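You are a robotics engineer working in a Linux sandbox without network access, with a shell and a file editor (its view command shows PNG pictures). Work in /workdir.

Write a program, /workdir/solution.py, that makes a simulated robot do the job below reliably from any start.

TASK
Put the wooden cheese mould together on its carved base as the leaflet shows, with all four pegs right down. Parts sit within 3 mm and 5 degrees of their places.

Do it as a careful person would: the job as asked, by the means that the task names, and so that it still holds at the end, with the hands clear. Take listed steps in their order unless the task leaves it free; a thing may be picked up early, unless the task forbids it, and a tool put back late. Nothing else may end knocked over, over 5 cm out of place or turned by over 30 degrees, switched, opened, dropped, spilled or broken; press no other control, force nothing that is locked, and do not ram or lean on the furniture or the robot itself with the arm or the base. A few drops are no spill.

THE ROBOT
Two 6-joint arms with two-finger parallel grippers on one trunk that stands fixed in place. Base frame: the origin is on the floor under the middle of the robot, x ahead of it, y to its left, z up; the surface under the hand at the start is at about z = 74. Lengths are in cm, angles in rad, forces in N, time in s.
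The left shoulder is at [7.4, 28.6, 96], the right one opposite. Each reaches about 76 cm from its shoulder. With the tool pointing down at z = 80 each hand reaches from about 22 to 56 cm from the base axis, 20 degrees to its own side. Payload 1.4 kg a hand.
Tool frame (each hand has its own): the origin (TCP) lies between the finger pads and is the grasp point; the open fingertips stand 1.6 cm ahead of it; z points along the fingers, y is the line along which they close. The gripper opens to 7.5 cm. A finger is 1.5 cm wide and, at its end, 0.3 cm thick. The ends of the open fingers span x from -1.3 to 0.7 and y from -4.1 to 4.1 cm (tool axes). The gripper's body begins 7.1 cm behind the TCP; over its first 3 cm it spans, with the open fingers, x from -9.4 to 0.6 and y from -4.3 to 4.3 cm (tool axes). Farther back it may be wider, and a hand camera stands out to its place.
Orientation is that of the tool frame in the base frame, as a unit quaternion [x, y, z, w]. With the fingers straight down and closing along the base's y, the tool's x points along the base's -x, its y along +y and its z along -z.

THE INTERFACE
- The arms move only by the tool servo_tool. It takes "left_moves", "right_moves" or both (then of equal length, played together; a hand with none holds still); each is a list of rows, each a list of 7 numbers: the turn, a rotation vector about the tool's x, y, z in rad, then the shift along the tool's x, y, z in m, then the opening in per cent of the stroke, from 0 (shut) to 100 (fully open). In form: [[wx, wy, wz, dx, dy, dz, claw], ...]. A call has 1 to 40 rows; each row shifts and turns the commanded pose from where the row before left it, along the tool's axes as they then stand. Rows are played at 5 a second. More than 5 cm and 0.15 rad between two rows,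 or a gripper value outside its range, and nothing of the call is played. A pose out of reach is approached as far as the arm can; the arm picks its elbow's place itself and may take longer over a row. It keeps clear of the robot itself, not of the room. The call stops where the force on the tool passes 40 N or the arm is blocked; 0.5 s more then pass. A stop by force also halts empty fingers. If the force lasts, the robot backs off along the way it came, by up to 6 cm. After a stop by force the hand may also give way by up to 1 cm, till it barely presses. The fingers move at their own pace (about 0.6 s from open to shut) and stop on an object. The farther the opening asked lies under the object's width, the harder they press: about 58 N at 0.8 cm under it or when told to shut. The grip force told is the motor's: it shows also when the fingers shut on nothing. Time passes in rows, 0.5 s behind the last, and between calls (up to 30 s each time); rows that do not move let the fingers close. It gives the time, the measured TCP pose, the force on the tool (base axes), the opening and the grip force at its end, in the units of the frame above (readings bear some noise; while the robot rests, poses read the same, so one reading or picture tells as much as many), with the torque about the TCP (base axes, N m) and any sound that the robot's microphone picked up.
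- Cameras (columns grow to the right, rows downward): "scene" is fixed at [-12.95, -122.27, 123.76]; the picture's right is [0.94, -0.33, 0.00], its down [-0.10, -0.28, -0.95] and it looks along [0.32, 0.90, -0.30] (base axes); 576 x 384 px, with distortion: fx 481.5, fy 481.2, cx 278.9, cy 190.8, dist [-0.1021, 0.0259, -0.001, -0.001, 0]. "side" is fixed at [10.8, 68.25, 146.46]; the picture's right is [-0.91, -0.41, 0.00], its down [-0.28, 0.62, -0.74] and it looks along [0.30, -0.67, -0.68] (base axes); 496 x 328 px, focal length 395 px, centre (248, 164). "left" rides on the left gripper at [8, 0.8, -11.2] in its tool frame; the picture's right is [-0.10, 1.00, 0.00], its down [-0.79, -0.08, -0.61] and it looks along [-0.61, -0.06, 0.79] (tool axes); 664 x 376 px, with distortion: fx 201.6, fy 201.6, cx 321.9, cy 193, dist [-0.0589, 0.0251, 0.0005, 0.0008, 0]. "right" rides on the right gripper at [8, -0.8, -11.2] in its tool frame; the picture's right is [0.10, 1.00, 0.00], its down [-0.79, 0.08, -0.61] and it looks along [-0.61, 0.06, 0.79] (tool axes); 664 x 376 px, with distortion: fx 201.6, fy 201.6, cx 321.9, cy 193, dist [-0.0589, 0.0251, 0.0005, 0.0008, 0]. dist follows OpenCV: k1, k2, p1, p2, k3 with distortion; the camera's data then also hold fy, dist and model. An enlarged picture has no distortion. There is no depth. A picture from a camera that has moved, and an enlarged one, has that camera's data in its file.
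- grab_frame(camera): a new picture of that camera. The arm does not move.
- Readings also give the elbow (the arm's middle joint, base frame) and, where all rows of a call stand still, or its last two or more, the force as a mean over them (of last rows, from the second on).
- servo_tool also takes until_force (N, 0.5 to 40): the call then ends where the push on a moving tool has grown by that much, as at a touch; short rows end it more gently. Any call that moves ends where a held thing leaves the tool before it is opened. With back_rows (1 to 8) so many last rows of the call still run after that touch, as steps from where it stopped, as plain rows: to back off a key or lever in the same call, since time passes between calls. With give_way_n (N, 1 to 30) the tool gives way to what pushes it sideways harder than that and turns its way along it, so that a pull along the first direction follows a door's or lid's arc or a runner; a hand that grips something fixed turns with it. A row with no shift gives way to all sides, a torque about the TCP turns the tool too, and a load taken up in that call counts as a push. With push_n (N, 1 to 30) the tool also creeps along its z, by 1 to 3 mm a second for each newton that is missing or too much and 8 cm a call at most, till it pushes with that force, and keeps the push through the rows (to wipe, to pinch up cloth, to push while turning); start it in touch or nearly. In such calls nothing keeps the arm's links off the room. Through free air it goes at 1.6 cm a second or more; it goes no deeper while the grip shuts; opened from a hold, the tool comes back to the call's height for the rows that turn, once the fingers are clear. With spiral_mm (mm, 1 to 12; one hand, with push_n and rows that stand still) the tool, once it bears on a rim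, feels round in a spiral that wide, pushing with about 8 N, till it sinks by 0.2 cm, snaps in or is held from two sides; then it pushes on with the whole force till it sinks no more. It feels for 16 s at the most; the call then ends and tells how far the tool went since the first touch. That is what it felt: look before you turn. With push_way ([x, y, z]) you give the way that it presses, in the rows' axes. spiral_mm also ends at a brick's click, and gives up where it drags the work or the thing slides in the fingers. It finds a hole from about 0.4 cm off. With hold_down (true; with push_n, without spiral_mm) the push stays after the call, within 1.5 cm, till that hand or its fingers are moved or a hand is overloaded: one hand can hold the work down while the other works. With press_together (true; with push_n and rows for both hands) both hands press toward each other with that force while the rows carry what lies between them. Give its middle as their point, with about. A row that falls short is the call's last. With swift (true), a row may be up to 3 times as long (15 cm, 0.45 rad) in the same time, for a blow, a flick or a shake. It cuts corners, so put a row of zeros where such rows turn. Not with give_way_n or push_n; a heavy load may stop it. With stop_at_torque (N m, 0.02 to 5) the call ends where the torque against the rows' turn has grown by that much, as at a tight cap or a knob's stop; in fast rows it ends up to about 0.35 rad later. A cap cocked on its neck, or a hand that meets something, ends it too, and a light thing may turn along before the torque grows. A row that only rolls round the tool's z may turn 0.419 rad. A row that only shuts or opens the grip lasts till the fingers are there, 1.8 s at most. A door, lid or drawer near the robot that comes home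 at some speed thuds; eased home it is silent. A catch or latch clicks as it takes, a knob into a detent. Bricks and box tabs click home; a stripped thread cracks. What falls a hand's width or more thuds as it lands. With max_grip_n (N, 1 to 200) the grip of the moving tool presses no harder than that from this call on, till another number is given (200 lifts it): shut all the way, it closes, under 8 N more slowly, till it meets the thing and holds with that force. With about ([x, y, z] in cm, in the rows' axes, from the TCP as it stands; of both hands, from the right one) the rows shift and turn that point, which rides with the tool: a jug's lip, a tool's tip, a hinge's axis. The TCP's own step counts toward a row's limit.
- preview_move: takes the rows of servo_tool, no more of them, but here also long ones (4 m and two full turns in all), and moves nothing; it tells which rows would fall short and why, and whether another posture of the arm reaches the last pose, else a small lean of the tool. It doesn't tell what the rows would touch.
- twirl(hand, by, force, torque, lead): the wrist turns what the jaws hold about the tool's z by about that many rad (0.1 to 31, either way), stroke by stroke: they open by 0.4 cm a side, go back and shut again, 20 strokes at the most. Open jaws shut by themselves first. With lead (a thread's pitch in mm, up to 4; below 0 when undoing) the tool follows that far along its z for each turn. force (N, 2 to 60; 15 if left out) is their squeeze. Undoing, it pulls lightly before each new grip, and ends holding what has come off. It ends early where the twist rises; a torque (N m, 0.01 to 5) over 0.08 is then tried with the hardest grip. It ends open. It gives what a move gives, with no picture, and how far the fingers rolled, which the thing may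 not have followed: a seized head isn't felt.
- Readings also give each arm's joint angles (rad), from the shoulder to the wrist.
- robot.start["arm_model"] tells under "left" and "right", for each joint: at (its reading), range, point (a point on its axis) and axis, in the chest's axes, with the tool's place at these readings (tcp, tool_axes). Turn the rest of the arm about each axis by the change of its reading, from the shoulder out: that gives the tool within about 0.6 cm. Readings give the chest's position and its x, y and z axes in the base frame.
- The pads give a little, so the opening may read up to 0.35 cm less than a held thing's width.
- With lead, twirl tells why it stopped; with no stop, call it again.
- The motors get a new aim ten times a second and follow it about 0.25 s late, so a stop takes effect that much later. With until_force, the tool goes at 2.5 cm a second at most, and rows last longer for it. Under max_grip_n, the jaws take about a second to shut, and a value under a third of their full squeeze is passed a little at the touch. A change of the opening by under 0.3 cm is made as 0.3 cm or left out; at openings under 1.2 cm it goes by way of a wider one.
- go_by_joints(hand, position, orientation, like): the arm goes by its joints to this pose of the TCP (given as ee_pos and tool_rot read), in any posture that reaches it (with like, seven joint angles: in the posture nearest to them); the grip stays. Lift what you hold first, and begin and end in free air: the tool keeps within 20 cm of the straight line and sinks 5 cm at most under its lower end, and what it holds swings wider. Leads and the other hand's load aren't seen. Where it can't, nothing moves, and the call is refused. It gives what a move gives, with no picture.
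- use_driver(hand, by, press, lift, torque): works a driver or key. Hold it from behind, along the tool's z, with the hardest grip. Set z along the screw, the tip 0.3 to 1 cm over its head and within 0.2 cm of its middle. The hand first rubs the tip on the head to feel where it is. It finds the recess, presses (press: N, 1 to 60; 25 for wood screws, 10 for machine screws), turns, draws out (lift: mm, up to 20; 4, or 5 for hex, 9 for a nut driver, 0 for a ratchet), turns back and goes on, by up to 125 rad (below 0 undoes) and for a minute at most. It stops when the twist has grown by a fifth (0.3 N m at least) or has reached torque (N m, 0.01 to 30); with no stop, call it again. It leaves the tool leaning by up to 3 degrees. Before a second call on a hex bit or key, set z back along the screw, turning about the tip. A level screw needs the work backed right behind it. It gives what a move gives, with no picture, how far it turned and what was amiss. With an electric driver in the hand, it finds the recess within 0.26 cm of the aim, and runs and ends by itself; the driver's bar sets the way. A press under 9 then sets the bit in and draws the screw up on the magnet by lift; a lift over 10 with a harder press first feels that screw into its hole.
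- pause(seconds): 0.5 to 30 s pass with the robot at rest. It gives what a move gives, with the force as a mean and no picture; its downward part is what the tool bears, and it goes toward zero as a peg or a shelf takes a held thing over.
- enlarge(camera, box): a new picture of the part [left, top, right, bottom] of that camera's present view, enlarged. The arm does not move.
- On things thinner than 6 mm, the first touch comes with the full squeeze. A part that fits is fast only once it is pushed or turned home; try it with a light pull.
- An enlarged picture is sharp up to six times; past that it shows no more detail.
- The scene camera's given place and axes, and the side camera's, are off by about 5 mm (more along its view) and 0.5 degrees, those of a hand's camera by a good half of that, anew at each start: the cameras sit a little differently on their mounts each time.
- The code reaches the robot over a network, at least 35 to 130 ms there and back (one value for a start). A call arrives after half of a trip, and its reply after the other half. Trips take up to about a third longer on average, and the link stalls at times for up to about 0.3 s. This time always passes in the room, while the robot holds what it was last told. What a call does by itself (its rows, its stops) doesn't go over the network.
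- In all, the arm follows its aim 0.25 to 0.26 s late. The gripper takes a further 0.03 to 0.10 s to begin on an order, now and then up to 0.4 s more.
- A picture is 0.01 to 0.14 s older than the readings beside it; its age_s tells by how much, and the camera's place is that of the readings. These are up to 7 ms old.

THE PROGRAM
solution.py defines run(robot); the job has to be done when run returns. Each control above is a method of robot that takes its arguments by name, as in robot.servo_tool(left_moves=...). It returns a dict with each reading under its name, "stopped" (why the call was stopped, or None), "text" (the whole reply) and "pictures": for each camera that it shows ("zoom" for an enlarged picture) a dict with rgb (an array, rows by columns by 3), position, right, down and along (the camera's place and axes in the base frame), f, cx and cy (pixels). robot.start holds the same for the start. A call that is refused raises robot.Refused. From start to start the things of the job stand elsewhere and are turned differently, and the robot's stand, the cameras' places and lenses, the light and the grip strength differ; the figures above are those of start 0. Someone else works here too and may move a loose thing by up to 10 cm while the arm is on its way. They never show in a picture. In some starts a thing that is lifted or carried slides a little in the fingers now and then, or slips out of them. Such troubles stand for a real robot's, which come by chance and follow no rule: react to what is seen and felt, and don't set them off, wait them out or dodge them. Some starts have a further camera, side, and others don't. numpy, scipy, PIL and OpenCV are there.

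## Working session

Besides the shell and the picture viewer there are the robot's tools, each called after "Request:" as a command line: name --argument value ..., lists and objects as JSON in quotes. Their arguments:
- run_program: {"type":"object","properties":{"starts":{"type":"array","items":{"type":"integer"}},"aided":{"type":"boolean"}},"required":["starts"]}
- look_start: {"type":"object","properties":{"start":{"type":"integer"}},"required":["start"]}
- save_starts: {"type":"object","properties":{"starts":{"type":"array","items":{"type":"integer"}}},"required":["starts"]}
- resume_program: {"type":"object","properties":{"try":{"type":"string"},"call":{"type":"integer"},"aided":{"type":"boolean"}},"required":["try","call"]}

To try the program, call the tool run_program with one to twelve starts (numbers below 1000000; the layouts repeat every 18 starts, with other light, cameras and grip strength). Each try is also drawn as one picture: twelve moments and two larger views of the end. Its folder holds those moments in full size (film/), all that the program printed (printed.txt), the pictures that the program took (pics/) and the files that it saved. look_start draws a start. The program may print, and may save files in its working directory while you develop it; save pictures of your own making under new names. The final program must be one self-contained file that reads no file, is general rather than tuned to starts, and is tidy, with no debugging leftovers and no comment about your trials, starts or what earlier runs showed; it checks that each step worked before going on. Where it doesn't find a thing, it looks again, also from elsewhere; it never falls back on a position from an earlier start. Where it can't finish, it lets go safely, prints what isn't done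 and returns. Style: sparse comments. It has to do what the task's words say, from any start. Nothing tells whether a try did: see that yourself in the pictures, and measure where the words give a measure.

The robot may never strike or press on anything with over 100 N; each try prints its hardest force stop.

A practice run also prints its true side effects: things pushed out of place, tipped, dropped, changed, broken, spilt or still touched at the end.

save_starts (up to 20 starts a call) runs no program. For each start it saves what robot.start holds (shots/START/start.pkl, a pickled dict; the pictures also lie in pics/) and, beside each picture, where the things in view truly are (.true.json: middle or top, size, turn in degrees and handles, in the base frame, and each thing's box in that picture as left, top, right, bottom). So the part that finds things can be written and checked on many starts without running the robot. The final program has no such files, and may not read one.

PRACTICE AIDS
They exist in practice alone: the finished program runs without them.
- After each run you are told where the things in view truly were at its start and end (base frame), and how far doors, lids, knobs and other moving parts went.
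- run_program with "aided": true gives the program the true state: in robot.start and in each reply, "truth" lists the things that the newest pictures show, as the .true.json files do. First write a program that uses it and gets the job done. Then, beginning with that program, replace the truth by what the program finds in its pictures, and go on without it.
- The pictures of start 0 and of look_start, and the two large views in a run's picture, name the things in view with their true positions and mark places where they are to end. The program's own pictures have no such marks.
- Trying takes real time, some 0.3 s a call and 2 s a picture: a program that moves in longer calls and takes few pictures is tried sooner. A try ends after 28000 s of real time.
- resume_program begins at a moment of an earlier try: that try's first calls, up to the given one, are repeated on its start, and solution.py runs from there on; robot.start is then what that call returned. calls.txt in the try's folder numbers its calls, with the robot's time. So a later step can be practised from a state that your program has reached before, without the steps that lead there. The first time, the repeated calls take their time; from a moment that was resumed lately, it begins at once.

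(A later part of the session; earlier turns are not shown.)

```bash
cd /workdir && cat src/c_fit.py src/d_arm.py
```

```text
# ---------------------------------------------------------------- fitting shapes to pictures

class View:
    """An undistorted picture with its camera; `cover` marks where other wood hides the base."""

    def __init__(self, pic):
        R = np.array([pic['right'], pic['down'], pic['along']], float).T
        u, _, vt = np.linalg.svd(R)
        self.C = pose(u @ vt, pic['position'])
        self.f, self.c = float(pic['f']), np.array([pic['cx'], pic['cy']], float)
        rgb = np.ascontiguousarray(pic['rgb'][..., :3])
        self.size = np.array(rgb.shape[1::-1])
        self.K = np.array([[self.f, 0, self.c[0]], [0, pic.get('fy', self.f), self.c[1]], [0, 0, 1]])
        self.dist = np.array(pic.get('dist', np.zeros(5)), float)
        if self.dist.any():
            ideal = np.array([[self.f, 0, self.c[0]], [0, self.f, self.c[1]], [0, 0, 1]])
            maps = cv2.initUndistortRectifyMap(self.K, self.dist, None, ideal, tuple(map(int, self.size)), cv2.CV_32FC1)
            rgb = cv2.remap(rgb, *maps, cv2.INTER_LINEAR, borderMode=cv2.BORDER_REPLICATE)
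        self.rgb, self.cover = rgb, np.zeros(rgb.shape[:2], bool)
        self.soft = cv2.GaussianBlur(rgb.astype(np.float32), (0, 0), 0.8)

    def project(self, X):
        return X[..., :2] / np.maximum(X[..., 2:], 0.5) * self.f + self.c

    def rays(self, uv):
        return np.concatenate([(uv - self.c) / self.f, np.ones(uv.shape[:-1] + (1,))], axis=-1)

    def inside(self, uv, margin=0):
        return ((uv > margin) & (uv < self.size - 1 - margin)).all(axis=-1)


def sample(image, uv):
    return cv2.remap(image, uv.astype(np.float32), None, cv2.INTER_LINEAR, borderMode=cv2.BORDER_REPLICATE)


class Item:
    """A shape in a fit. Its pose is in the world, or in the camera if it rides along.
    slack (shift, turn; in its own axes, about pivot) is how far the fit may move it; its edges along y count `ends` times."""

    def __init__(self, shape, T, slack=0.0, rides=False, used=True, pivot=(0, 0, 0), ends=1):
        self.shape, self.T, self.rides, self.used, self.ends = shape, T.copy(), rides, used, ends
        self.slack = np.maximum(np.ones(6) * slack, 1e-4)
        self.pivot = shift(*pivot)
        self.seen = self.found = 0

    @property
    def share(self):
        return self.found / max(self.seen, 1)


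def seen_from(C, items):
    return [item.T if item.rides else inv(C) @ item.T for item in items]


def tint(rgb):
    v = np.log(rgb + 6.0)
    return np.stack([v[..., 0] - v[..., 1], v[..., 1] - v[..., 2]], axis=-1)


def cast(rays, items, poses, grow=0.0):
    """Depth, item number and face normal of what each ray from the camera meets first."""
    depth, who, normal = np.full(len(rays), 1e3), np.full(len(rays), -1), np.zeros((len(rays), 3))
    unit = rays / np.linalg.norm(rays, axis=1, keepdims=True)
    for k, (item, T) in enumerate(zip(items, poses)):
        for solid in item.shape.solids:
            pts = apply(T, solid.pts)
            mid = pts.mean(0)
            reach = np.linalg.norm(pts - mid, axis=1).max() + 2 * grow
            near = np.flatnonzero(mid @ mid - np.maximum(unit @ mid, 0) ** 2 < reach ** 2)
            if not len(near):
                continue
            n = solid.planes[:, :3] @ T[:3, :3].T
            slope = rays[near] @ n.T
            slope[np.abs(slope) < 1e-9] = 1e-9
            t = (n @ T[:3, 3] - solid.planes[:, 3] + grow) / slope
            entries = np.where(slope < 0, t, -1e9)
            enter, leave = entries.max(1), np.where(slope > 0, t, 1e9).min(1)
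            hit = (enter < leave) & (enter > 0.5) & (enter < depth[near])
            i = near[hit]
            depth[i], who[i], normal[i] = enter[hit], k, n[entries.argmax(1)[hit]]
    return depth, who, normal


EDGE, MARK, LINE = range(3)


def segments(shape, eye):
    """The shape's segments that can show from eye (in its frame), and their kinds."""
    segs, kinds = [], []
    for solid in shape.solids:
        height = solid.planes[:, :3] @ eye + solid.planes[:, 3]
        a, b = solid.edges[:, 2], solid.edges[:, 3]
        sharp = (solid.planes[a, :3] * solid.planes[b, :3]).sum(1) < 0.55
        crease = sharp & (np.minimum(height[a], height[b]) > 0.12 * np.linalg.norm(eye - solid.pts.mean(0)))
        segs.append(solid.pts[solid.edges[(height[a] * height[b] < 0) | crease, :2]])
        kinds += [EDGE] * len(segs[-1])
    for flat_segs, kind in ((shape.marks, MARK), (shape.lines, LINE)):
        segs.append(flat_segs[flat_segs[:, 0, 2] < eye[2] - 1])
        kinds += [kind] * len(segs[-1])
    return np.vstack(segs), np.array(kinds)


def outline(view, items, poses, pitch=6.0):
    """Points along the visible edges: place in their item, item, pixel, normal, kind, step in tint, weight."""
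    parts = []
    for k, (item, T) in enumerate(zip(items, poses)):
        if not item.used:
            continue
        segs, kinds = segments(item.shape, inv(T)[:3, 3])
        ends = apply(T, segs)
        span = np.diff(view.project(ends), axis=1)[:, 0]
        length = np.linalg.norm(span, axis=1)
        count = np.where((ends[..., 2].min(1) > 1) & (length > 0.5), np.minimum(np.ceil(length / pitch), 150), 0).astype(int)
        i = np.repeat(np.arange(len(segs)), count)
        t = (np.arange(len(i)) - np.repeat(np.cumsum(count) - count, count) + 0.5) / count[i]
        X = segs[i, 0] + t[:, None] * (segs[i, 1] - segs[i, 0])
        n = span[i, ::-1] * (1, -1) / length[i, None]
        weight = np.minimum(length[i] / count[i] / pitch, 1) * np.where(np.ptp(segs[i, :, 1], axis=1) > 1, item.ends, 1)
        parts.append((X, np.full(len(i), k), apply(T, X), n, kinds[i], weight))
    X, own, Xc, n, kind, weight = map(np.concatenate, zip(*parts))
    uv = view.project(Xc)
    column, row = np.clip(uv, 0, view.size - 1).astype(int).T
    keep = view.inside(uv, 4) & ~(view.cover[row, column] & np.array([item.shape is BASE for item in items])[own])
    X, own, Xc, n, kind, weight, uv = (v[keep] for v in (X, own, Xc, n, kind, weight, uv))
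    rays = view.rays(np.vstack([uv, uv - 1.5 * n, uv + 1.5 * n]))
    depth, who, normal = (v.reshape(3, len(uv), *v.shape[1:]) for v in cast(rays, items, poses))
    colour = np.array([item.shape.colour for item in items] + [GREY])[who]
    gap = ((rays.reshape(3, -1, 3)[2] * depth[2, :, None] - rays.reshape(3, -1, 3)[1] * depth[1, :, None]) * normal[1]).sum(1)
    smooth = ((normal[1] * normal[2]).sum(1) > 0.88) & (np.abs(gap) < 0.2) & (colour[1] == colour[2])
    keep = (depth[0] > Xc[:, 2] - 0.12) & ((who[1] == own) | (who[2] == own)) & ((kind != EDGE) | ~smooth)
    gripper = [k for k, item in enumerate(items) if item.shape.colour == BLACK]
    if gripper:
        hidden = cast(rays[:len(uv)], [items[k] for k in gripper], [poses[k] for k in gripper], 0.15)[0] < Xc[:, 2]
        keep &= ~hidden | np.isin(own, gripper)
    step = TINT[colour[2]] - TINT[colour[1]]
    dark = SHADE[colour[2]] - SHADE[colour[1]]
    return tuple(v[keep] for v in (X, own, uv, n, kind, step, dark, weight))


def suits(rise, change, kind, step, dark):
    """How well (0 to 1) steps in brightness and tint suit each point of an outline."""
    size = np.linalg.norm(step, axis=1)[:, None]
    match = (change[..., 0] * step[:, :1] + change[..., 1] * step[:, 1:]) / np.maximum(size, 0.1) ** 2
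    suit = np.where(size > 0.1, np.clip((match - 0.12) / 0.35, 0, 1), np.clip(5 * np.abs(rise) - 0.1, 0, 0.5))
    suit = np.maximum(suit, np.clip((-rise * dark[:, None] - 0.06) / 0.3, 0, 0.8) * ((match > -0.6) | (np.abs(dark) > 0.5)[:, None]))
    return np.where((kind == MARK)[:, None], np.clip((-rise - 0.03) / 0.12, 0, 1), suit)


def scan(view, items, poses, chosen, moves, reach):
    """How well the chosen items' edges lie within reach (pixels) of the picture's after each move (camera frame)."""
    X, own, _, n, kind, step, dark, weight = outline(view, items, poses, 9.0)
    keep = np.isin(own, chosen) & (kind != LINE)
    if keep.sum() < 6:
        return np.zeros(len(moves))
    X, own, n, kind, step, dark, weight = (v[keep] for v in (X, own, n, kind, step, dark, weight))
    Xc = np.einsum('nij,nj->ni', np.array(poses)[own], np.c_[X, np.ones(len(X))])
    uv = view.project((Xc @ moves[:, :3].reshape(-1, 4).T).reshape(len(X), -1, 3).astype(np.float32))
    shade = cv2.GaussianBlur(np.dstack([np.log(view.soft.mean(2) + 12), tint(view.soft)]), (0, 0), reach / 2.5)
    change = sample(shade, uv + reach * n[:, None]) - sample(shade, uv - reach * n[:, None])
    suit = np.where(view.inside(uv), suits(0.7 * change[..., 0], 0.6 * change[..., 1:], kind, step, dark), 0.3)
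    return weight @ suit / weight.sum()


def grid(*ranges):
    """Small moves (shift, turn) on a grid; each range is (axis, extent, step)."""
    axes = [np.zeros(1)] * 6
    for axis, extent, step in ranges:
        axes[axis] = np.arange(-(n := round(extent / step)), n + 1) * step
    v = np.stack(np.meshgrid(*axes), -1).reshape(-1, 6)
    moves = np.tile(np.eye(4), (len(v), 1, 1))
    moves[:, :3, :3], moves[:, :3, 3] = Rot.from_rotvec(v[:, 3:]).as_matrix(), v[:, :3]
    return moves


def edge_candidates(view, uv, n, kind, step, dark, window):
    """Offsets along each normal at which the picture has an edge, and how well each suits (0 to 1)."""
    s = np.arange(-window - 4, window + 5)
    line = uv[:, None] + s[None, :, None] * n[:, None]
    along = n[:, None, ::-1] * (1, -1)
    rgb = sum(sample(view.soft, line + k * along) for k in (-1.5, 0, 1.5)) / 3
    lum = np.log(rgb.mean(2) + 12)
    slope = np.linalg.norm(rgb[:, 4:-2] - rgb[:, 2:-4], axis=2)
    trough = (lum[:, :-6] + lum[:, 6:]) / 2 - lum[:, 3:-3]
    peaks = np.where((kind == LINE)[:, None], trough, slope)
    a, b, c = peaks[:, :-2], peaks[:, 1:-1], peaks[:, 2:]
    offset = s[4:-4] + np.clip(0.5 * (a - c) / np.minimum(a - 2 * b + c, -1e-6), -0.5, 0.5)
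    hue = tint(rgb)
    suit = suits(lum[:, 6:-2] - lum[:, 2:-6], hue[:, 7:-1] - hue[:, 1:-7], kind, step, dark)
    thin = np.minimum(lum[:, 1:-7], lum[:, 7:-1]) - lum[:, 4:-4]
    suit = np.where((kind == LINE)[:, None], np.clip((thin - 0.02) / 0.08, 0, 1), suit)
    strongest = cv2.dilate(b.astype(np.float32), np.ones((1, 7), np.uint8))
    suit = suit * ((b > a) & (b >= c)) * (b / np.maximum(strongest, 1e-6)) ** 2 * view.inside(line[:, 4:-4], 1)
    best = np.argsort(-suit, axis=1)[:, :6]
    return np.take_along_axis(offset, best, 1), np.take_along_axis(suit, best, 1)


def twist(v):
    return pose(rotm(v[3:]), v[:3])


def fit(view, C, items, slack, pivot, windows=(24, 12, 6, 4)):
    """Moves the camera C (by about slack, in the axes of the pose pivot) and the items till their edges
    lie on the picture's. Gives the camera's pose."""
    sigma = np.concatenate([np.maximum(np.ones(6) * slack, 1e-4)] + [item.slack for item in items])
    x = np.zeros(len(sigma))
    rides = np.array([item.rides for item in items])
    eye = inv(C) @ pivot

    def frames():
        world = eye @ twist(x[:6])
        own = [(np.eye(4) if item.rides else world @ inv(pivot)) @ item.T @ item.pivot @ twist(x[6 * k + 6:6 * k + 12])
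               for k, item in enumerate(items)]
        return world, own, [F @ inv(item.pivot) for F, item in zip(own, items)]

    own, weight, good = np.zeros(0, int), np.zeros(0), np.zeros(0)
    for window in windows:
        X, own, uv, n, kind, step, dark, weight = outline(view, items, frames()[2])
        good = np.zeros(len(X))
        if len(X) < 8:
            break
        offset, suit = edge_candidates(view, uv, n, kind, step, dark, window)
        goal = (uv * n).sum(1)[:, None] + offset
        for width in np.geomspace(window / 2.5, max(window / 8, 0.8), 6):
            world, pivots, poses = frames()
            P = np.array(poses)[own]
            Xc = np.einsum('nij,nj->ni', P[:, :3, :3], X) + P[:, :3, 3]
            miss = goal - (view.project(Xc) * n).sum(1)[:, None]
            w = suit * np.exp(-0.5 * (miss / width) ** 2)
            total = w.sum(1)
            r = (w * miss).sum(1) / (total + 1e-9)
            w = weight * total / (total + 0.15) * np.maximum(suit.max(1), 0.2) / (2.0 * width) ** 2
            grad = np.c_[n, -(n * Xc[:, :2]).sum(1) / Xc[:, 2]] * view.f / Xc[:, 2:]
            J = np.zeros((len(X), len(x)))
            for k, (F, rows) in enumerate([(world, ~rides[own])] + [(F, own == k) for k, F in enumerate(pivots)]):
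                lever = np.cross(Xc[rows] - F[:3, 3], grad[rows])
                J[rows, 6 * k:6 * k + 6] = np.c_[grad[rows] @ F[:3, :3], lever @ F[:3, :3]]
            H = (J.T * w) @ J + np.diag(sigma ** -2.0)
            x += np.linalg.solve(H, J.T @ (w * r) - x / sigma ** 2)
            good = (suit * (np.abs(miss) < 1.6)).max(1) > 0.15
        weight = weight * np.where((kind == EDGE) & ~step.any(1), 0.3, 1)
    for k, item in enumerate(items):
        item.T = item.T @ item.pivot @ twist(x[6 * k + 6:6 * k + 12]) @ inv(item.pivot)
        item.seen, item.found = weight[own == k].sum(), (weight * good)[own == k].sum()
    return pivot @ inv(eye @ twist(x[:6]))


def gripper_items(T, gap, rides=True):
    """A gripper with its tool at T, as something that hides what is behind it."""
    parts = [(FINGERS[s], T @ shift(y=s * gap / 2)) for s in (-1, 1)] + [(PALM, T)]
    return [Item(*part, rides=rides, used=False) for part in parts]


# ---------------------------------------------------------------- one arm

class Trouble(Exception):
    """A step did not go as it should."""


# Per joint: how far the command must lead before it moves, and how much a small step scatters.
FRICTION = np.array([0.7, 1.8, 1.15, 0.8, 0.8, 0.85]) * DEG
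SCATTER = np.array([0.12, 0.25, 0.3, 0.1, 0.07, 0.3]) * DEG
STIFFNESS = np.array([80, 80, 80, 10, 10, 10]) * 100.0
# How far a fit may move a held thing in the fingers.
LOOSE, FIRM = (0.15, 0.05, 0.2, 0.008, 0.04, 0.008), 0.0
ON_TIP, ON_EDGE = (0.15, 0.05, 0.01, 0.008, 0.05, 0), (0.25, 0.06, 0.01, 0.012, 0.002, 0.015)
IN_HOLE = (0.01, 0.02, 0.15, 0.004, 0.01, 0)
MOVING = np.array([[k >> j & 1 for j in range(6)] for k in range(1, 64)], float)


class Arm:
    """Poses given to it are true ones; `error` (in axes that swing with the arm) leads there from the readings."""

    def __init__(self, robot, name):
        self.robot, self.name, self.side = robot, name, 1 if name == 'left' else -1
        self.take(robot.start)
        self.command = self.read
        self.lens = View(robot.start['pictures'][name])
        self.mount, self.calibrated = inv(self.read) @ self.lens.C, False
        self.error = np.zeros(6)
        self.claw = 100.0
        self.stick = FRICTION * [[1, 1.1, 1, 0.9, 0.9, 0.9], [1, 0.9, 1, 0.9, 1, 1]]
        self.held = self.grip = self.seat = None
        self.slack, self.failures = FIRM, []

    def take(self, reply):
        signs = (-self.side, 1, 1, 1, self.side, self.side)
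        q = (np.delete(reply[self.name + '_joint angles'], 2) - (0, 0, 0, 0, np.pi / 2, 0)) * signs
        T = pose(Rot.from_quat(reply[self.name + '_tool_rot']).as_matrix(), reply[self.name + '_ee_pos'])
        weight = np.repeat((0.07, 0.5), 3)
        J = jacobian(self.side, q) * weight[:, None]
        self.q = q + np.linalg.solve(J.T @ J + np.eye(6), J.T @ (offset(tool_pose(self.side, q), T) * weight))
        self.read, self.gap = tool_pose(self.side, self.q), reply[self.name + '_finger_gap']

    def swing(self, T):
        return np.kron(np.eye(2), rotm((0, 0, np.arctan2(T[1, 3] - 30 * self.side, T[0, 3] - 6))))

    @property
    def T(self):
        return moved(self.read, self.swing(self.read) @ self.error)

    @property
    def camera(self):
        return self.T @ self.mount

    @property
    def load(self):
        """The held thing's pose."""
        return self.T @ self.grip

    def correct(self, T):
        self.error = self.swing(self.read).T @ offset(self.read, T)

    def angles(self, T):
        """The joint readings at which the tool truly is at T."""
        return joints(self.side, moved(T, -self.swing(T) @ self.error))[0]

    def play(self, qs, **options):
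        rows, poses, last = [], [], self.command
        for q in qs:
            goal = tool_pose(self.side, np.clip(q, LOW + (0, 0, FORE_BEND, 0, 0, 0), HIGH))
            if goal[0, 3] < 32:
                tries = goal + np.arange(0, 12, 0.1)[:, None, None] * (shift(1) - np.eye(4))
                goal = tries[np.argmax(clearance(tries, max(self.gap, 0.075 * self.claw), ROBOT) > 0.25)]
            d = offset(last, goal)
            n = int(max(np.linalg.norm(d[:3]) / 4.8, np.linalg.norm(d[3:]) / 0.145)) + 1
            for T in [between(last, goal, k / n) for k in range(1, n + 1)]:
                step = inv(last) @ T
                rows.append([*map(float, rotv(step)), *map(float, step[:3, 3] / 100), float(self.claw)])
                poses.append(last := T)
        for i in range(0, len(rows), 40):
            reply = self.robot.servo_tool(**{self.name + '_moves': rows[i:i + 40]}, **options)
            self.take(reply)
            self.command = self.read if reply['stopped'] else poses[i:i + 40][-1]
            if self.held and not self.claw and self.gap < (0.3 if self.held.shape is BASE else 0.9):
                part, self.held = self.held, None
                raise Trouble(f'a {part.name} slipped out of the {self.name} hand')
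            if reply['stopped']:
                raise Trouble(reply['stopped'])
            if 'out of reach' in reply['text']:
                self.rejoin()
                raise Trouble(f'the {self.name} arm fell short')

    def rejoin(self):
        """Sets the command to where the arm stands: the robot may have cut rows short."""
        self.command = self.read
        with contextlib.suppress(self.robot.Refused):
            self.take(self.robot.go_by_joints(hand=self.name, position=self.read[:3, 3].tolist(),
                                              orientation=Rot.from_matrix(self.read[:3, :3]).as_quat().tolist()))

    def follow(self, qs, strain=0.0):
        """Plays joint angles, each ahead by the friction that holds its joint back."""
        qs = np.array(qs)
        lead, leads = np.zeros(6), []
        for step in np.diff(qs, axis=0, prepend=[self.q]):
            lead = np.clip(lead + 2.5 * step, -0.75 * self.stick[0], 0.75 * self.stick[1])
            leads.append(lead)
        qs = qs + strain
        self.play([*(qs + leads), *[qs[-1] + lead] * 2, qs[-1]])

    def stretch(self, A, B, pace, swing=False):
        """Poses from A to B, eased in and out: on a straight line, or by the joints."""
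        qa, qb = joints(self.side, np.array([A, B]))[0]
        size = max(np.linalg.norm(B[:3, 3] - A[:3, 3]) / pace, np.abs(qb - qa).max() / 0.11 if swing else 0,
                   np.linalg.norm(rotv(inv(A) @ B)) / 0.11)
        t = np.arange(1, (n := int(1.25 * size) + 1) + 1) / n
        t = 0.5 * t + 0.25 * (1 - np.cos(np.pi * t))
        return [tool_pose(self.side, qa + s * (qb - qa)) if swing else between(A, B, s) for s in t]

    def slide(self, *goals, pace=1.5, force=np.zeros(3)):
        """Moves on straight lines, allowing for a force that the held thing's foot has to exert."""
        poses = [self.T, *goals]
        strain = force @ jacobian(self.side, self.q, self.grip[:3, 3])[:3] / STIFFNESS if self.held else 0.0
        self.follow([self.angles(T) for A, B in zip(poses, poses[1:]) for T in self.stretch(A, B, pace)], strain)

    def settle(self, goal, point=(0, 0, 0), tol=(0.15, 0.15, 0.2, 0.02, 0.02, 0.02), axes=np.eye(4), above=0.0, tries=8,
               free=True):
        """Nudges the joints over their friction till the tool's `point` is within tol (along axes) of goal's,
        or that far above it on the arc along which the shoulder alone lowers it."""
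        tol = np.asarray(tol, float)
        for left in range(tries, -1, -1):
            J = jacobian(self.side, self.q, point)
            miss = offset(self.T @ shift(*point), goal @ shift(*point))
            scale = np.kron(np.eye(2), axes[:3, :3].T) / tol[:, None]
            if above:
                scale = scale @ (np.eye(6) - np.outer(J[:, 1] / J[2, 1] - np.eye(6)[2], np.eye(6)[2]))
                miss += above * J[:, 1] / J[2, 1]
            miss, J = scale @ miss, scale @ J
            if np.abs(miss).max() < 1 or not left:
                return np.abs(miss).max() < 1
            A = J * MOVING[:, None]
            dq = np.linalg.solve(A.swapaxes(1, 2) @ A + np.diag(0.002 / SCATTER ** 2), (miss @ A)[..., None])[..., 0]
            cost = ((dq @ J.T - miss) ** 2).sum(1) + 0.3 * ((A * (SCATTER + 0.25 * np.abs(dq))[:, None]) ** 2).sum((1, 2))
            self.nudge(dq[np.argmin(cost + 0.1 * MOVING.sum(1))], free)

    def nudge(self, dq, learn):
        q, way, moving = self.q, (dq > 0).astype(int), np.abs(dq) > 0.02 * DEG
        stick = self.stick[way, range(6)]
        if np.abs(dq).max() < 0.5 * DEG:
            self.play([q + moving * (1.5 * np.sign(dq) * stick + 1.6 * dq), q + dq])
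        else:
            self.play([q + moving * (np.sign(dq) * stick + 0.8 * dq)] * 3 + [q + 0.8 * dq])
        got = (self.q - q) * np.sign(dq)
        lack = np.where(got < np.minimum(0.05 * DEG, 0.4 * np.abs(dq)), 0.1 * FRICTION, 0.5 * (np.abs(dq) - got))
        stick = stick + learn * moving * np.clip(lack, -0.15 * FRICTION, 0.15 * FRICTION)
        self.stick[way, range(6)] = np.clip(stick, 0.4 * FRICTION, 1.8 * FRICTION)

    def sink(self, depth):
        """Lowers the hand by the shoulder alone; friction holds the other joints where they are."""
        q, way = self.q, np.eye(6)[1]
        dq = -depth / jacobian(self.side, q)[2, 1]
        lead = np.sign(dq) * self.stick[int(dq > 0), 1]
        self.play([q + way * (lead + s * dq) for s in (0, 0.3, 0.6, 0.9, 0.9)] + [q + way * dq])

    def rise(self, height):
        top = self.T[2, 3] + height
        for more in (0.4, 0.9, 1.5, 2.2):
            if top - self.T[2, 3] > 0.3:
                self.sink(self.T[2, 3] - top - more)

    def press(self, goal, newtons):
        """Eases the command to where the tool, held at goal, bears down so hard with the held thing's foot."""
        q, force = self.angles(goal), -newtons * UP
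        J = jacobian(self.side, q, self.grip[:3, 3])
        way = np.linalg.solve(J, np.r_[-UP, 0, 0, 0])
        end = q + force @ J[:3] / STIFFNESS + np.clip(way, -0.6 * self.stick[0], 0.6 * self.stick[1])
        start = joints(self.side, self.command)[0]
        self.play([start + s * (end - start) for s in (0.25, 0.5, 0.75, 1, 1)])

    def wipe(self, shifts, newtons):
        """Bears down with the fingertips, and keeps that up while they go by these shifts, each with a lead."""
        shifts = [d * (1 + 2 / np.linalg.norm(d)) for d in shifts if d.any()]
        poses = [shift(*d) @ self.T for d in np.cumsum([np.zeros(3), *shifts], axis=0)]
        qs = [self.angles(T) for A, B in zip(poses, poses[1:]) for T in self.stretch(A, B, 1.0)]
        self.play([self.q] * 8 + qs, push_n=newtons, push_way=(-self.read[2, :3]).tolist())
        self.slide(shift(z=5) @ self.T, pace=1.0)
        self.rejoin()

    def relax(self):
        start = joints(self.side, self.command)[0]
        self.play([start + s * (self.q - start) for s in (0.4, 0.8, 1)])

    def set_claw(self, width):
        self.claw = float(np.clip(width / 7.5 * 100, 0, 100))
        self.play([self.q] * 4)

    @contextlib.contextmanager
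    def lightly(self, newtons):
        try:
            self.play([self.q] * 4, max_grip_n=newtons)
            yield
        finally:
            self.play([self.q] * 4, max_grip_n=200)

    def picture(self, pts=None):
        """A picture from the hand's camera; enlarged round pts (world) if given."""
        if pts is None:
            return View(self.robot.grab_frame(camera=self.name)['pictures'][self.name])
        X = apply(inv(self.camera), pts)
        X[:, 2] = np.maximum(X[:, 2], np.maximum(0.5 * np.hypot(X[:, 0], X[:, 1]), 1))
        uv = cv2.projectPoints(X, np.zeros(3), np.zeros(3), self.lens.K, self.lens.dist)[0][:, 0]
        lo, hi = np.clip(uv.min(0), 0, self.lens.size - 60), np.clip(uv.max(0), 60, self.lens.size)
        frame = [int(v) for v in (*lo, *np.maximum(hi, lo + 40))]
        return View(self.robot.enlarge(camera=self.name, box=frame)['pictures']['zoom'])
```

```bash
cd /workdir && cat src/e_world.py src/f_find.py
```

```text
# ---------------------------------------------------------------- keeping track of things

# Shifts and turns in a thing's own axes: its play in a seat, the same when it may have ridden up,
# and how much of a measured offset it keeps.
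PLAY = {TENON: (0.4, 0.08, 0.1, 0.015, 0.012, 0.012), SLOTTED: (0.15, 0.4, 0.05, 0.02, 0.006, 0.03),
        PEG: (0.06, 0.06, 0.4, 0.02, 0.02, 0)}
ASKEW = {TENON: (0.4, 0.06, 0.25, 0.015, 0.04, 0.012), SLOTTED: (0.08, 0.4, 0.2, 0.03, 0.03, 0.03),
         PEG: (0.2, 0.06, 0.4, 0.03, 0.03, 0)}
KEEPS = {TENON: (1, 0.5, 0.3, 0.3, 0.3, 0.5), SLOTTED: (0.5, 1, 0.3, 0.3, 0.3, 1), PEG: (0.5, 0.5, 1, 0.5, 0.5, 0)}
TILTING = {TENON: (WALL_TILTING := (0, 0, 0, 0.2, 0.12, 0.12)), SLOTTED: WALL_TILTING, PEG: (0, 0, 0, 0.12, 0.12, 0)}
STRAYS = {TENON: grid((0, 2.5, 0.1), (2, 0.6, 0.3)), SLOTTED: grid((1, 2.5, 0.1), (5, 0.1, 0.025)), PEG: grid((2, 3.5, 0.15))}
SLIPS = {LOOSE: grid((0, 2.6, 0.2), (2, 2.2, 0.2), (4, 0.45, 0.025)), IN_HOLE: grid((2, 1.2, 0.1))}
# A lone wall's short edges are all that tells where it is along its length.
WALL_ENDS = 4


class Bench:
    """`things` are those whose places are known; `lost` holds the others as families: a thing and what sits on it."""

    def __init__(self, robot):
        self.arms = [Arm(robot, 'left'), Arm(robot, 'right')]
        self.base, self.block = Thing(BASE, np.eye(4)), Thing(BLOCK, np.eye(4))
        pegs = [Thing(PEG, seat, self.block, seat) for seat in BLOCK_SEATS]
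        self.things, self.area = [], None
        self.lost = [[self.base], [self.block, *pegs]] + [[Thing(shape, np.eye(4))] for shape in (TENON, SLOTTED) * 2]

    def other(self, arm):
        return self.arms[arm.side > 0]

    def all(self, shape, on=...):
        return [t for t in self.things if t.shape is shape and on in (..., t.on)]

    def family(self, root):
        return [root] + [t for t in self.things if t.on is root]

    def vacant(self, root, seat):
        return all(np.linalg.norm((t.seat - seat)[:2, 3]) > 2 for t in sum(self.lost, self.things) if t.on is root)

    def scene(self, arm, anchor, play):
        """Items for a fit, those of self.things first."""
        items = []
        for t in self.things:
            if t is arm.held:
                items.append(Item(t.shape, inv(arm.mount) @ arm.grip, arm.slack, rides=True, pivot=inv(arm.grip)[:3, 3]))
            elif t.on is anchor:
                items.append(Item(t.shape, anchor.T @ t.seat @ twist(t.stray * KEEPS[t.shape]), play[t.shape]))
            else:
                slack = TILTING[t.shape] if t.propped and t is anchor else 0.0
                items.append(Item(t.shape, t.T, slack, used=t is anchor, pivot=t.shape.middle, ends=WALL_ENDS if t.wall else 1))
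        if (other := self.other(arm)).held is anchor:
            items += gripper_items(anchor.T @ inv(other.grip), other.gap, rides=False)
        return items + gripper_items(inv(arm.mount), arm.gap) + [Item(STAND, np.eye(4), used=False)]

    def guesses(self, arm, view, anchor, doubt):
        """Camera poses from which the anchor would look as in the picture, likeliest first."""
        C, items = arm.camera, self.scene(arm, anchor, PLAY)
        step = 0.1 + 0.1 * doubt
        heights = (2, min(doubt, 1.6), 0.4) if anchor.wall else (2, 0.3 * doubt, 0.6)
        moves = grid((0, doubt, step), (1, doubt, step), heights, (5, 0.05 * doubt, step / 9))
        middle = shift(*anchor.middle)
        reach = np.clip(0.9 * step * view.f / np.linalg.norm(C[:3, 3] - anchor.middle), 2.5, 10)
        chosen = [k for k, item in enumerate(items) if item.used and not item.rides]
        score = scan(view, items, seen_from(C, items), chosen, inv(C) @ middle @ moves @ inv(middle) @ C, reach)
        score -= 0.02 * (moves[:, :2, 3] ** 2).sum(1) / doubt ** 2
        for _ in range(10 if anchor.wall else 3):
            best = moves[score.argmax()]
            yield middle @ inv(best) @ inv(middle) @ C
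            score[np.linalg.norm((moves - best)[:, :3, 3] * (1, 1, anchor.wall), axis=1) < 0.6] -= 1
        yield C

    def match(self, arm, view, C, anchor, doubt, play=PLAY):
        """Fits the anchor, what sits on it and what the hand holds; gives the share of edges found, camera and items."""
        items = self.scene(arm, anchor, play)
        slack = (*[0.3 + 0.35 * doubt] * 2, 0.1 + 0.3 * doubt, *[0.005 + 0.01 * doubt] * 2, 0.03)
        windows = (max(12, int(view.f / 25)), max(10, int(view.f / 45)), 6, 4)[doubt < 2.5:]
        C = fit(view, C, items, slack, shift(*(C @ inv(arm.mount))[:3, 3]), windows)
        poses, before, jumped = seen_from(C, items), [copy.copy(item) for item in items], []
        for k, (t, item) in enumerate(zip(self.things, items)):
            if item.used and t is not anchor and item.share < 0.9 and (arm.slack in SLIPS or not item.rides):
                moves = item.pivot @ (SLIPS[arm.slack] if item.rides else STRAYS[t.shape]) @ inv(item.pivot)
                score = scan(view, items, poses, [k], poses[k] @ moves @ inv(poses[k]), max(3, view.f / 150))
                score -= 0.015 * np.linalg.norm(moves[:, :3, 3], axis=1)
                if score.max() > score[len(score) // 2] + 0.03:
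                    item.T = item.T @ moves[score.argmax()]
                    jumped.append(k)
        if jumped:
            C = fit(view, C, items, slack, shift(*(C @ inv(arm.mount))[:3, 3]), windows[-3:])
            for k in jumped:
                if items[k].share < before[k].share + 0.06:
                    items[k] = before[k]
        fixed, own = [item for item in items if item.used and not item.rides], items[self.things.index(anchor)]
        share = sum(item.found for item in fixed) / (sum(item.seen for item in fixed) + 5)
        return max(share, own.found / (own.seen + 10) - 0.05), C, items

    def close_up(self, arm, anchor, doubt, region=None):
        region = np.vstack([t.pts for t in self.family(anchor)]) if region is None else region
        if arm.held and np.linalg.norm(arm.T[:3, 3] - anchor.middle) < 22:
            region = np.vstack([region, apply(arm.load, arm.held.shape.pts)])
        return arm.picture(around(region, 0.8 + 0.8 * doubt))

    def look(self, arm, view, anchor, doubt=0.6, least=0.6, play=PLAY):
        """Measures the anchor, what sits on it and what the hand holds; tells whether the anchor was found.
        A difference along the table moves the things; one in height or tilt is the arm's, unless the anchor is propped."""
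        fits = []
        for C in self.guesses(arm, view, anchor, doubt):
            fits.append(self.match(arm, view, C, anchor, doubt, play))
            if fits[-1][0] > (0.85 if anchor is self.base else 0.94):
                break
        share, C, items = max(fits, key=lambda f: f[0])
        if share < least:
            return False
        tool = C @ inv(arm.mount)
        along = flat(*arm.T[:2, 3], 0, -offset(arm.T, tool)[5]) @ shift(*-tool[:2, 3])
        along = arm.T @ inv(tool) if anchor.propped else along
        arm.correct(along @ tool)
        for t, item in zip(self.things, items):
            if item.used:
                t.share = item.share if item.seen > 6 else np.nan
                if t is arm.held:
                    arm.grip = arm.mount @ item.T if t.share > 0.6 else arm.grip
                    t.T = arm.load
                else:
                    t.T = along @ (item.T if t.share > 0.6 else t.T)
        return True

    def see(self, arm, anchor, doubt=0.6, region=None):
        """Looks, and looks again more widely where the anchor or the held thing is not as expected."""
        view = self.close_up(arm, anchor, doubt, region)
        if not self.look(arm, view, anchor, doubt, 0.72):
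            view = self.close_up(arm, anchor, doubt + 2)
            if not self.look(arm, view, anchor, doubt + 2, 0.68):
                raise Trouble(f'the {anchor.name} is not where it was')
        if arm.held and arm.held.share < 0.65 and arm.slack != IN_HOLE:
            grip, slack = arm.grip, arm.slack
            arm.slack, view = LOOSE, self.close_up(arm, anchor, 1.5)
            self.look(arm, view, anchor)
            if arm.held.share < 0.45:
                raise Trouble(f'the {arm.held.name} has shifted in the {arm.name} hand')
            old, new = (apply(inv(arm.mount) @ T, arm.held.shape.pts) for T in (grip, arm.grip))
            if (np.linalg.norm(np.cross(old, new), axis=1) / np.linalg.norm(old, axis=1)).max() < 0.1:
                arm.grip, arm.slack = grip, slack
        return view

    def calibrate(self, arm):
        """Finds where the fingers truly are in their camera's view."""
        view = arm.picture(apply(arm.T, box((-4, 1.5), (-5.2, 5.2), (-2, 2.5))))
        fingers = [Item(FINGERS[s], shift(y=s * arm.gap / 2)) for s in (-1, 1)]
        moves = grid((0, 0.8, 0.1), (1, 0.8, 0.1), (2, 0.9, 0.3))
        mount = arm.mount @ inv(moves[scan(view, fingers, seen_from(arm.mount, fingers), [0, 1], moves, 6).argmax()])
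        mount = fit(view, mount, fingers, (0.3, 0.3, 0.3, 0.003, 0.003, 0.003), mount, (12, 8, 6, 4))
        if min(f.share for f in fingers) > 0.5:
            arm.mount, arm.calibrated = mount, True

    def travel(self, arm, goal):
        """Up, over and down to the goal, above everything on the table."""
        body = np.vstack([gripper_points(arm.gap)] + ([apply(arm.grip, arm.held.shape.pts)] if arm.held else []))
        floor = max([81.5] + [t.pts[:, 2].max() for t in sum(self.lost, self.things) if t.on]) + 2.8

        def raised(T):
            pts = apply(T, body)
            return shift(z=max(0, (np.interp(pts[:, 0], (18, 22), (max(floor, 88), floor)) - pts[:, 2]).max())) @ T

        A, B = raised(arm.T), raised(goal)
        path = arm.stretch(arm.T, A, 2) + [raised(T) for T in arm.stretch(A, B, 4, True)] + arm.stretch(B, goal, 2)
        arm.follow([arm.angles(T) for T in path])
        arm.rejoin()
        if arm.held:
            arm.held.T = arm.load

    def park(self, arm):
        goal = flat(24, 44 * arm.side, 97, 0.6 * arm.side) @ DOWN
        if np.linalg.norm(arm.T[:3, 3] - goal[:3, 3]) > 4:
            self.travel(arm, goal)

    def go(self, arm, goal):
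        self.park(self.other(arm))
        self.travel(arm, goal)


# ---------------------------------------------------------------- finding things

ON_SIDE = shift(0, WALL_H / 2, THICK / 2) @ turn(x=np.pi / 2)
RESTS = {BASE: [np.eye(4)], BLOCK: [np.eye(4)], TENON: [np.eye(4), ON_SIDE], SLOTTED: [np.eye(4), ON_SIDE],
         PEG: [shift(-3.5, 0, 0.29) @ turn(y=84 * DEG)]}
WALL_FLIPS = shift(z=WALL_H / 2) @ np.vstack([spins(2), spins(2) @ turn(x=np.pi)]) @ shift(z=-WALL_H / 2)
SYMMETRIES = {TENON: WALL_FLIPS, SLOTTED: WALL_FLIPS, PEG: spins(72)}
WALL_LEANS = [turn(y=pitch * DEG) @ turn(x=roll * DEG) for pitch in range(-26, 27, 13) for roll in np.arange(0, 180, 22.5)]
LEANS = {TENON: WALL_LEANS, SLOTTED: WALL_LEANS, PEG: [turn(y=pitch * DEG) for pitch in range(30, 151, 15)]}
# For the left hand: x, y, z, heading and tilt.
LOOKOUTS = [(41, 22, 100.5, 0, 7), (26, 22, 100.5, 0, 2), (38, 34, 99.5, -70, 0), (36, 6, 99, 0, 8), (36, 42, 100.5, 20, 5),
            (47, 12, 96, -20, 12), (27, 12, 97, -40, -4)]


def shades(view):
    return np.dstack([tint(view.soft), np.log(view.soft.mean(2) + 12)])


def table_shade(view, C):
    uv = view.project(apply(inv(C), box(np.arange(28, 62, 2), np.arange(-50, 51, 2), (TABLE_Z,))))
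    return np.median(sample(shades(view), uv[view.inside(uv)][None])[0], axis=0)


def colours(view, C, grey, hiders):
    """Each pixel's colour; BLACK where the hiders are."""
    shade = shades(view) - grey
    colour = np.linalg.norm(shade[:, :, None, :2] - TINT[:BLACK], axis=3).argmin(2)
    colour[(colour == PALE) & (shade[..., 2] < -0.55)] = GREY
    colour[(colour < ORANGE) & (shade[..., 2] > -0.9) & (shade[..., 0] > np.maximum(0.13, 1.25 * shade[..., 1]))] = BROWN
    w, h = view.size // 4
    rays = view.rays(box(range(w), range(h), (0,))[:, :2] * 4 + 1.5)
    hidden = cast(rays, hiders, seen_from(C, hiders), 0.3)[1].reshape(w, h).T >= 0
    return np.where(cv2.resize(hidden.astype(np.uint8), colour.shape[::-1]), BLACK, colour)


def patches(colour, kinds, least=3):
    return cv2.morphologyEx(np.isin(colour, kinds).astype(np.uint8), cv2.MORPH_OPEN, np.ones((least, least), np.uint8))


@functools.lru_cache(None)
def probes(shape):
    """Points spread over a shape's edges."""
    ends = np.vstack([s.pts[s.edges[:, :2]] for s in shape.solids])
    pts = np.vstack([ends[:, 0] + t * (ends[:, 1] - ends[:, 0]) for t in np.linspace(0, 1, 9)])
    chosen = [pts[0]]
    for _ in range(40):
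        chosen.append(pts[np.linalg.norm(pts[:, None] - chosen, axis=2).min(1).argmax()])
    return np.array(chosen)


def leaning(shape):
    """Rests of any tilt, a little above the table."""
    return [shift(*-apply(T, shape.middle)[:2], 1 - apply(T, shape.pts)[:, 2].min()) @ T for T in LEANS.get(shape, ())]


def candidates(view, C, colour, spots, thing, rests, most):
    """Poses over the spots in which a thing that rests so would fill a patch of its colour, and their misfit."""
    shape = thing.shape
    mask = patches(colour, (PALE, BROWN) if shape is BLOCK else shape.colour, 1 if shape is PEG else 3)
    inward = cv2.distanceTransform(mask, cv2.DIST_L2, 3) - cv2.distanceTransform(1 - mask, cv2.DIST_L2, 3)
    hidden = patches(colour, (BLACK, PALE, BROWN) if shape is BASE else BLACK)
    yaws = yaw_of(thing.T) + np.arange(-90, 270 if shape is PEG else 90, 7.5) * DEG

    def depths(pts):
        X = apply(inv(C), pts)
        uv = view.project(X)
        return sample(inward, uv) * X[..., 2] / view.f, (sample(hidden, uv) > 0) | ~view.inside(uv)

    def misfits(pts):
        depth, unseen = depths(pts)
        rim = np.sort(np.where(unseen, 1.0, np.clip(depth, 0, 2)), axis=1)[:, :pts.shape[1] // 2].mean(1)
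        return np.where(unseen, 0.35, np.clip(-depth, 0, 1.5)).mean(1) + 0.4 * rim

    for rest in rests if len(spots) else ():
        pts = apply(rest, probes(shape))
        depth, unseen = depths(spots[:, None] + pts.mean(0))
        places = spots[(depth[:, 0] > -0.5) | unseen[:, 0] & (shape is BASE)]
        if not len(places):
            continue
        table = [misfits(places[:, None] + apply(turn(z=yaw), pts)) for yaw in yaws]
        misfit, best = np.min(table, axis=0), np.argmin(table, axis=0)
        for _ in range(6 if shape is PEG else 3):
            k = misfit.argmin()
            if misfit[k] < (0.5 if shape is BASE else most):
                yield misfit[k], flat(*places[k], yaws[best[k]]) @ rest
            misfit[np.linalg.norm(places - places[k], axis=1) < 7] = 9


class Finder(Bench):
    @contextlib.contextmanager
    def supposing(self, family, T, propped=False):
        """Tries a lost family at T; it stays there if it is taken off the lost list meanwhile."""
        poses, move = [t.T for t in family], T @ inv(family[0].T)
        for t in family:
            t.T = move @ t.T
        family[0].propped = propped
        self.things += family
        yield family[0]
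        if family in self.lost:
            del self.things[-len(family):]
            for t, before in zip(family, poses):
                t.T = before

    def paint(self, arm, view, grey):
        """Each pixel's colour, without the known things that stand up from the table."""
        hiders = gripper_items(inv(arm.mount), arm.gap) + [Item(t.shape, t.T) for t in self.things if t is not self.base]
        colour = colours(view, arm.camera, grey, hiders)
        view.cover = patches(colour, PALE, 7) > 0
        return colour

    def offers(self, arm, view, grey, spots, tilted=False):
        """Misfit, lost family, pose and whether that is a propped one, for the patches over these spots."""
        colour, again = self.paint(arm, view, grey), self.area is not None
        if self.base in self.things and not tilted:
            spots = spots + BASE_H * UP * (distance(spots[:, None] + UP, [self.base]) < 0)[:, None]
        for family in {f[0].shape: f for f in self.lost}.values():
            shape, free = family[0].shape, np.ones(len(spots), bool)
            for t in self.things:
                if not t.on and t is not self.base and t is not arm.held and PEG not in (t.shape, shape):
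                    free &= np.linalg.norm(spots[:, :2] - t.middle[:2], axis=1) > (3 if again else 10 if t.shape is shape else 4.5)
            rests = leaning(shape) if tilted else RESTS[shape]
            for misfit, T in candidates(view, arm.camera, colour, spots[free], family[0], rests, 0.45 if again else 0.3):
                touches = shape in LEANS and distance(apply(T, probes(shape)), self.things) < 0.5
                yield misfit, family, T, again and (tilted or touches or family[0].wall and T[2, 2] < 0.5)

    def identify(self, arm, grey, pts):
        """Zooms in on these points, and tells whether a lost thing was found there."""
        view, near = arm.picture(around(pts, 3.5)), np.arange(-4, 4.1, 0.5)
        spots, fits = box(pts[:, 0].mean() + near, pts[:, 1].mean() + near, (TABLE_Z,)), [(0, None, None, False)]
        for tilted in (False, True):
            if tilted and (self.area is None or max(f[0] for f in fits) > 0.88):
                break
            for _, family, T, propped in sorted(self.offers(arm, view, grey, spots, tilted), key=lambda offer: offer[0])[:14]:
                with self.supposing(family, T, propped) as root:
                    share, C, items = self.match(arm, view, next(self.guesses(arm, view, root, 2)), root, 3)
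                    if propped:
                        root.T = arm.camera @ inv(C) @ items[self.things.index(root)].T
                    if self.sees(arm, view, root, 0.5):
                        fits.append((share - 0.04 * tilted, family, root.T, propped))
        share, family, T, propped = max(fits, key=lambda f: f[0])
        if share < 0.65:
            return False
        with self.supposing(family, T, propped) as root:
            found = (not self.known(root) and self.look(arm, view, root, 1 if propped else 3, 0.86 if root.shape is PEG else 0.8)
                     and self.sees(arm, view, root, 0.4))
            if found:
                self.lost.remove(family)
            if found and propped:
                up = UP + RESTS[root.shape][-1][2, :3]
                root.T = max(root.T @ SYMMETRIES[root.shape], key=lambda T: T[2, :3] @ up)
        return found

    def known(self, wall):
        """Whether this wall is only another sight of one that has been found."""
        return wall.wall and any(np.linalg.norm(t.middle - wall.middle) < (10 if t.shape is wall.shape and not t.on else 4)
                                 and np.abs(np.diag(inv(t.T) @ wall.T)).min() > 0.95 for t in self.things if t.wall and t is not wall)

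    def sees(self, arm, view, thing, share=0.8):
        """Whether so much of the thing is in the view and not behind the robot's stand. A peg must show
        from behind everything: its shaft alone looks like any dark edge."""
        X, hiders = apply(inv(arm.camera) @ thing.T, probes(thing.shape)), [Item(STAND, np.eye(4))]
        if thing.shape is PEG:
            hiders, share = [item for item in self.scene(arm, thing, PLAY) if not item.used], 0.8
        free = cast(X / X[:, 2:], hiders, seen_from(arm.camera, hiders))[0] > X[:, 2] - 0.8
        return thing in self.things and (free & view.inside(view.project(X))).mean() > share

    def try_holes(self, arm, family, root, seats):
        """Looks whether a lost peg stands in one of these holes."""
        view, peg = self.close_up(arm, root, 4), family[0]
        for seat in seats:
            if family in self.lost and self.vacant(root, seat):
                peg.on, peg.seat = root, seat
                with self.supposing(family, root.T @ seat @ shift(z=1)):
                    if self.look(arm, view, root, 2) and peg.share > 0.75:
                        self.lost.remove(family)
                    else:
                        peg.on = None

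    def remote(self, T):
        """Whether this is outside the area in which the things stood at first."""
        return self.area is not None and (np.maximum(self.area[0] - T[:3, 3], T[:3, 3] - self.area[1])[:2] > 0).any()

    def search(self, arm):
        """Goes through the patches of wood in the hand's view, the likeliest first."""
        view, missed = arm.picture(), []
        grey = table_shade(view, arm.camera)
        for root in (self.block, self.base):
            if self.sees(arm, view, root):
                self.paint(arm, close := self.close_up(arm, root, 4), grey)
                self.look(arm, close, root, 4, 0.75)
        spots = box(np.arange(14, 70), np.arange(-60, 61), (TABLE_Z,))
        spots = spots[np.linalg.norm(spots[:, :2] - arm.camera[:2, 3], axis=1) < 36]
        while self.lost and len(missed) < 3:
            offers = [(misfit - 0.25 * (family[0] is self.base) + 0.2 * self.remote(T), apply(T, family[0].shape.pts))
                      for misfit, family, T, _ in self.offers(arm, view, grey, spots)]
            offers = [(misfit, pts) for misfit, pts in offers
                      if all(np.linalg.norm(apply(arm.T, p) - pts.mean(0)) > 5 for p in missed)]
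            if not offers:
                break
            pts = min(offers, key=lambda offer: offer[0])[1]
            if not self.identify(arm, grey, pts):
                missed.append(apply(inv(arm.T), pts.mean(0)))
        for root, seats in ((self.block, BLOCK_SEATS), (self.base, SEATS[PEG])):
            for family in [f for f in self.lost if f[0].shape is PEG and self.sees(arm, view, root)]:
                self.try_holes(arm, family, root, seats)

    def survey(self):
        """Finds anew everything that is not in a hand."""
        held = [arm.held for arm in self.arms if arm.held]
        self.lost += [self.family(t) for t in self.things if not t.on and t not in held]
        self.things = held
        for (x, y, z, heading, tilt), arm in itertools.product(LOOKOUTS, self.arms):
            if not self.lost and all(arm.calibrated for arm in self.arms):
                break
            with contextlib.suppress(Trouble):
                self.go(arm, flat(x, y * arm.side, z, heading * arm.side * DEG) @ DOWN @ turn(y=-tilt * DEG))
            if not arm.calibrated and not arm.held:
                self.calibrate(arm)
            self.search(arm)
        if self.lost:
            raise Trouble('not found: ' + ', '.join(family[0].name for family in self.lost))
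        if self.area is None:
            pts = np.vstack([t.pts for t in self.things])
            self.area = pts.min(0), pts.max(0)
```

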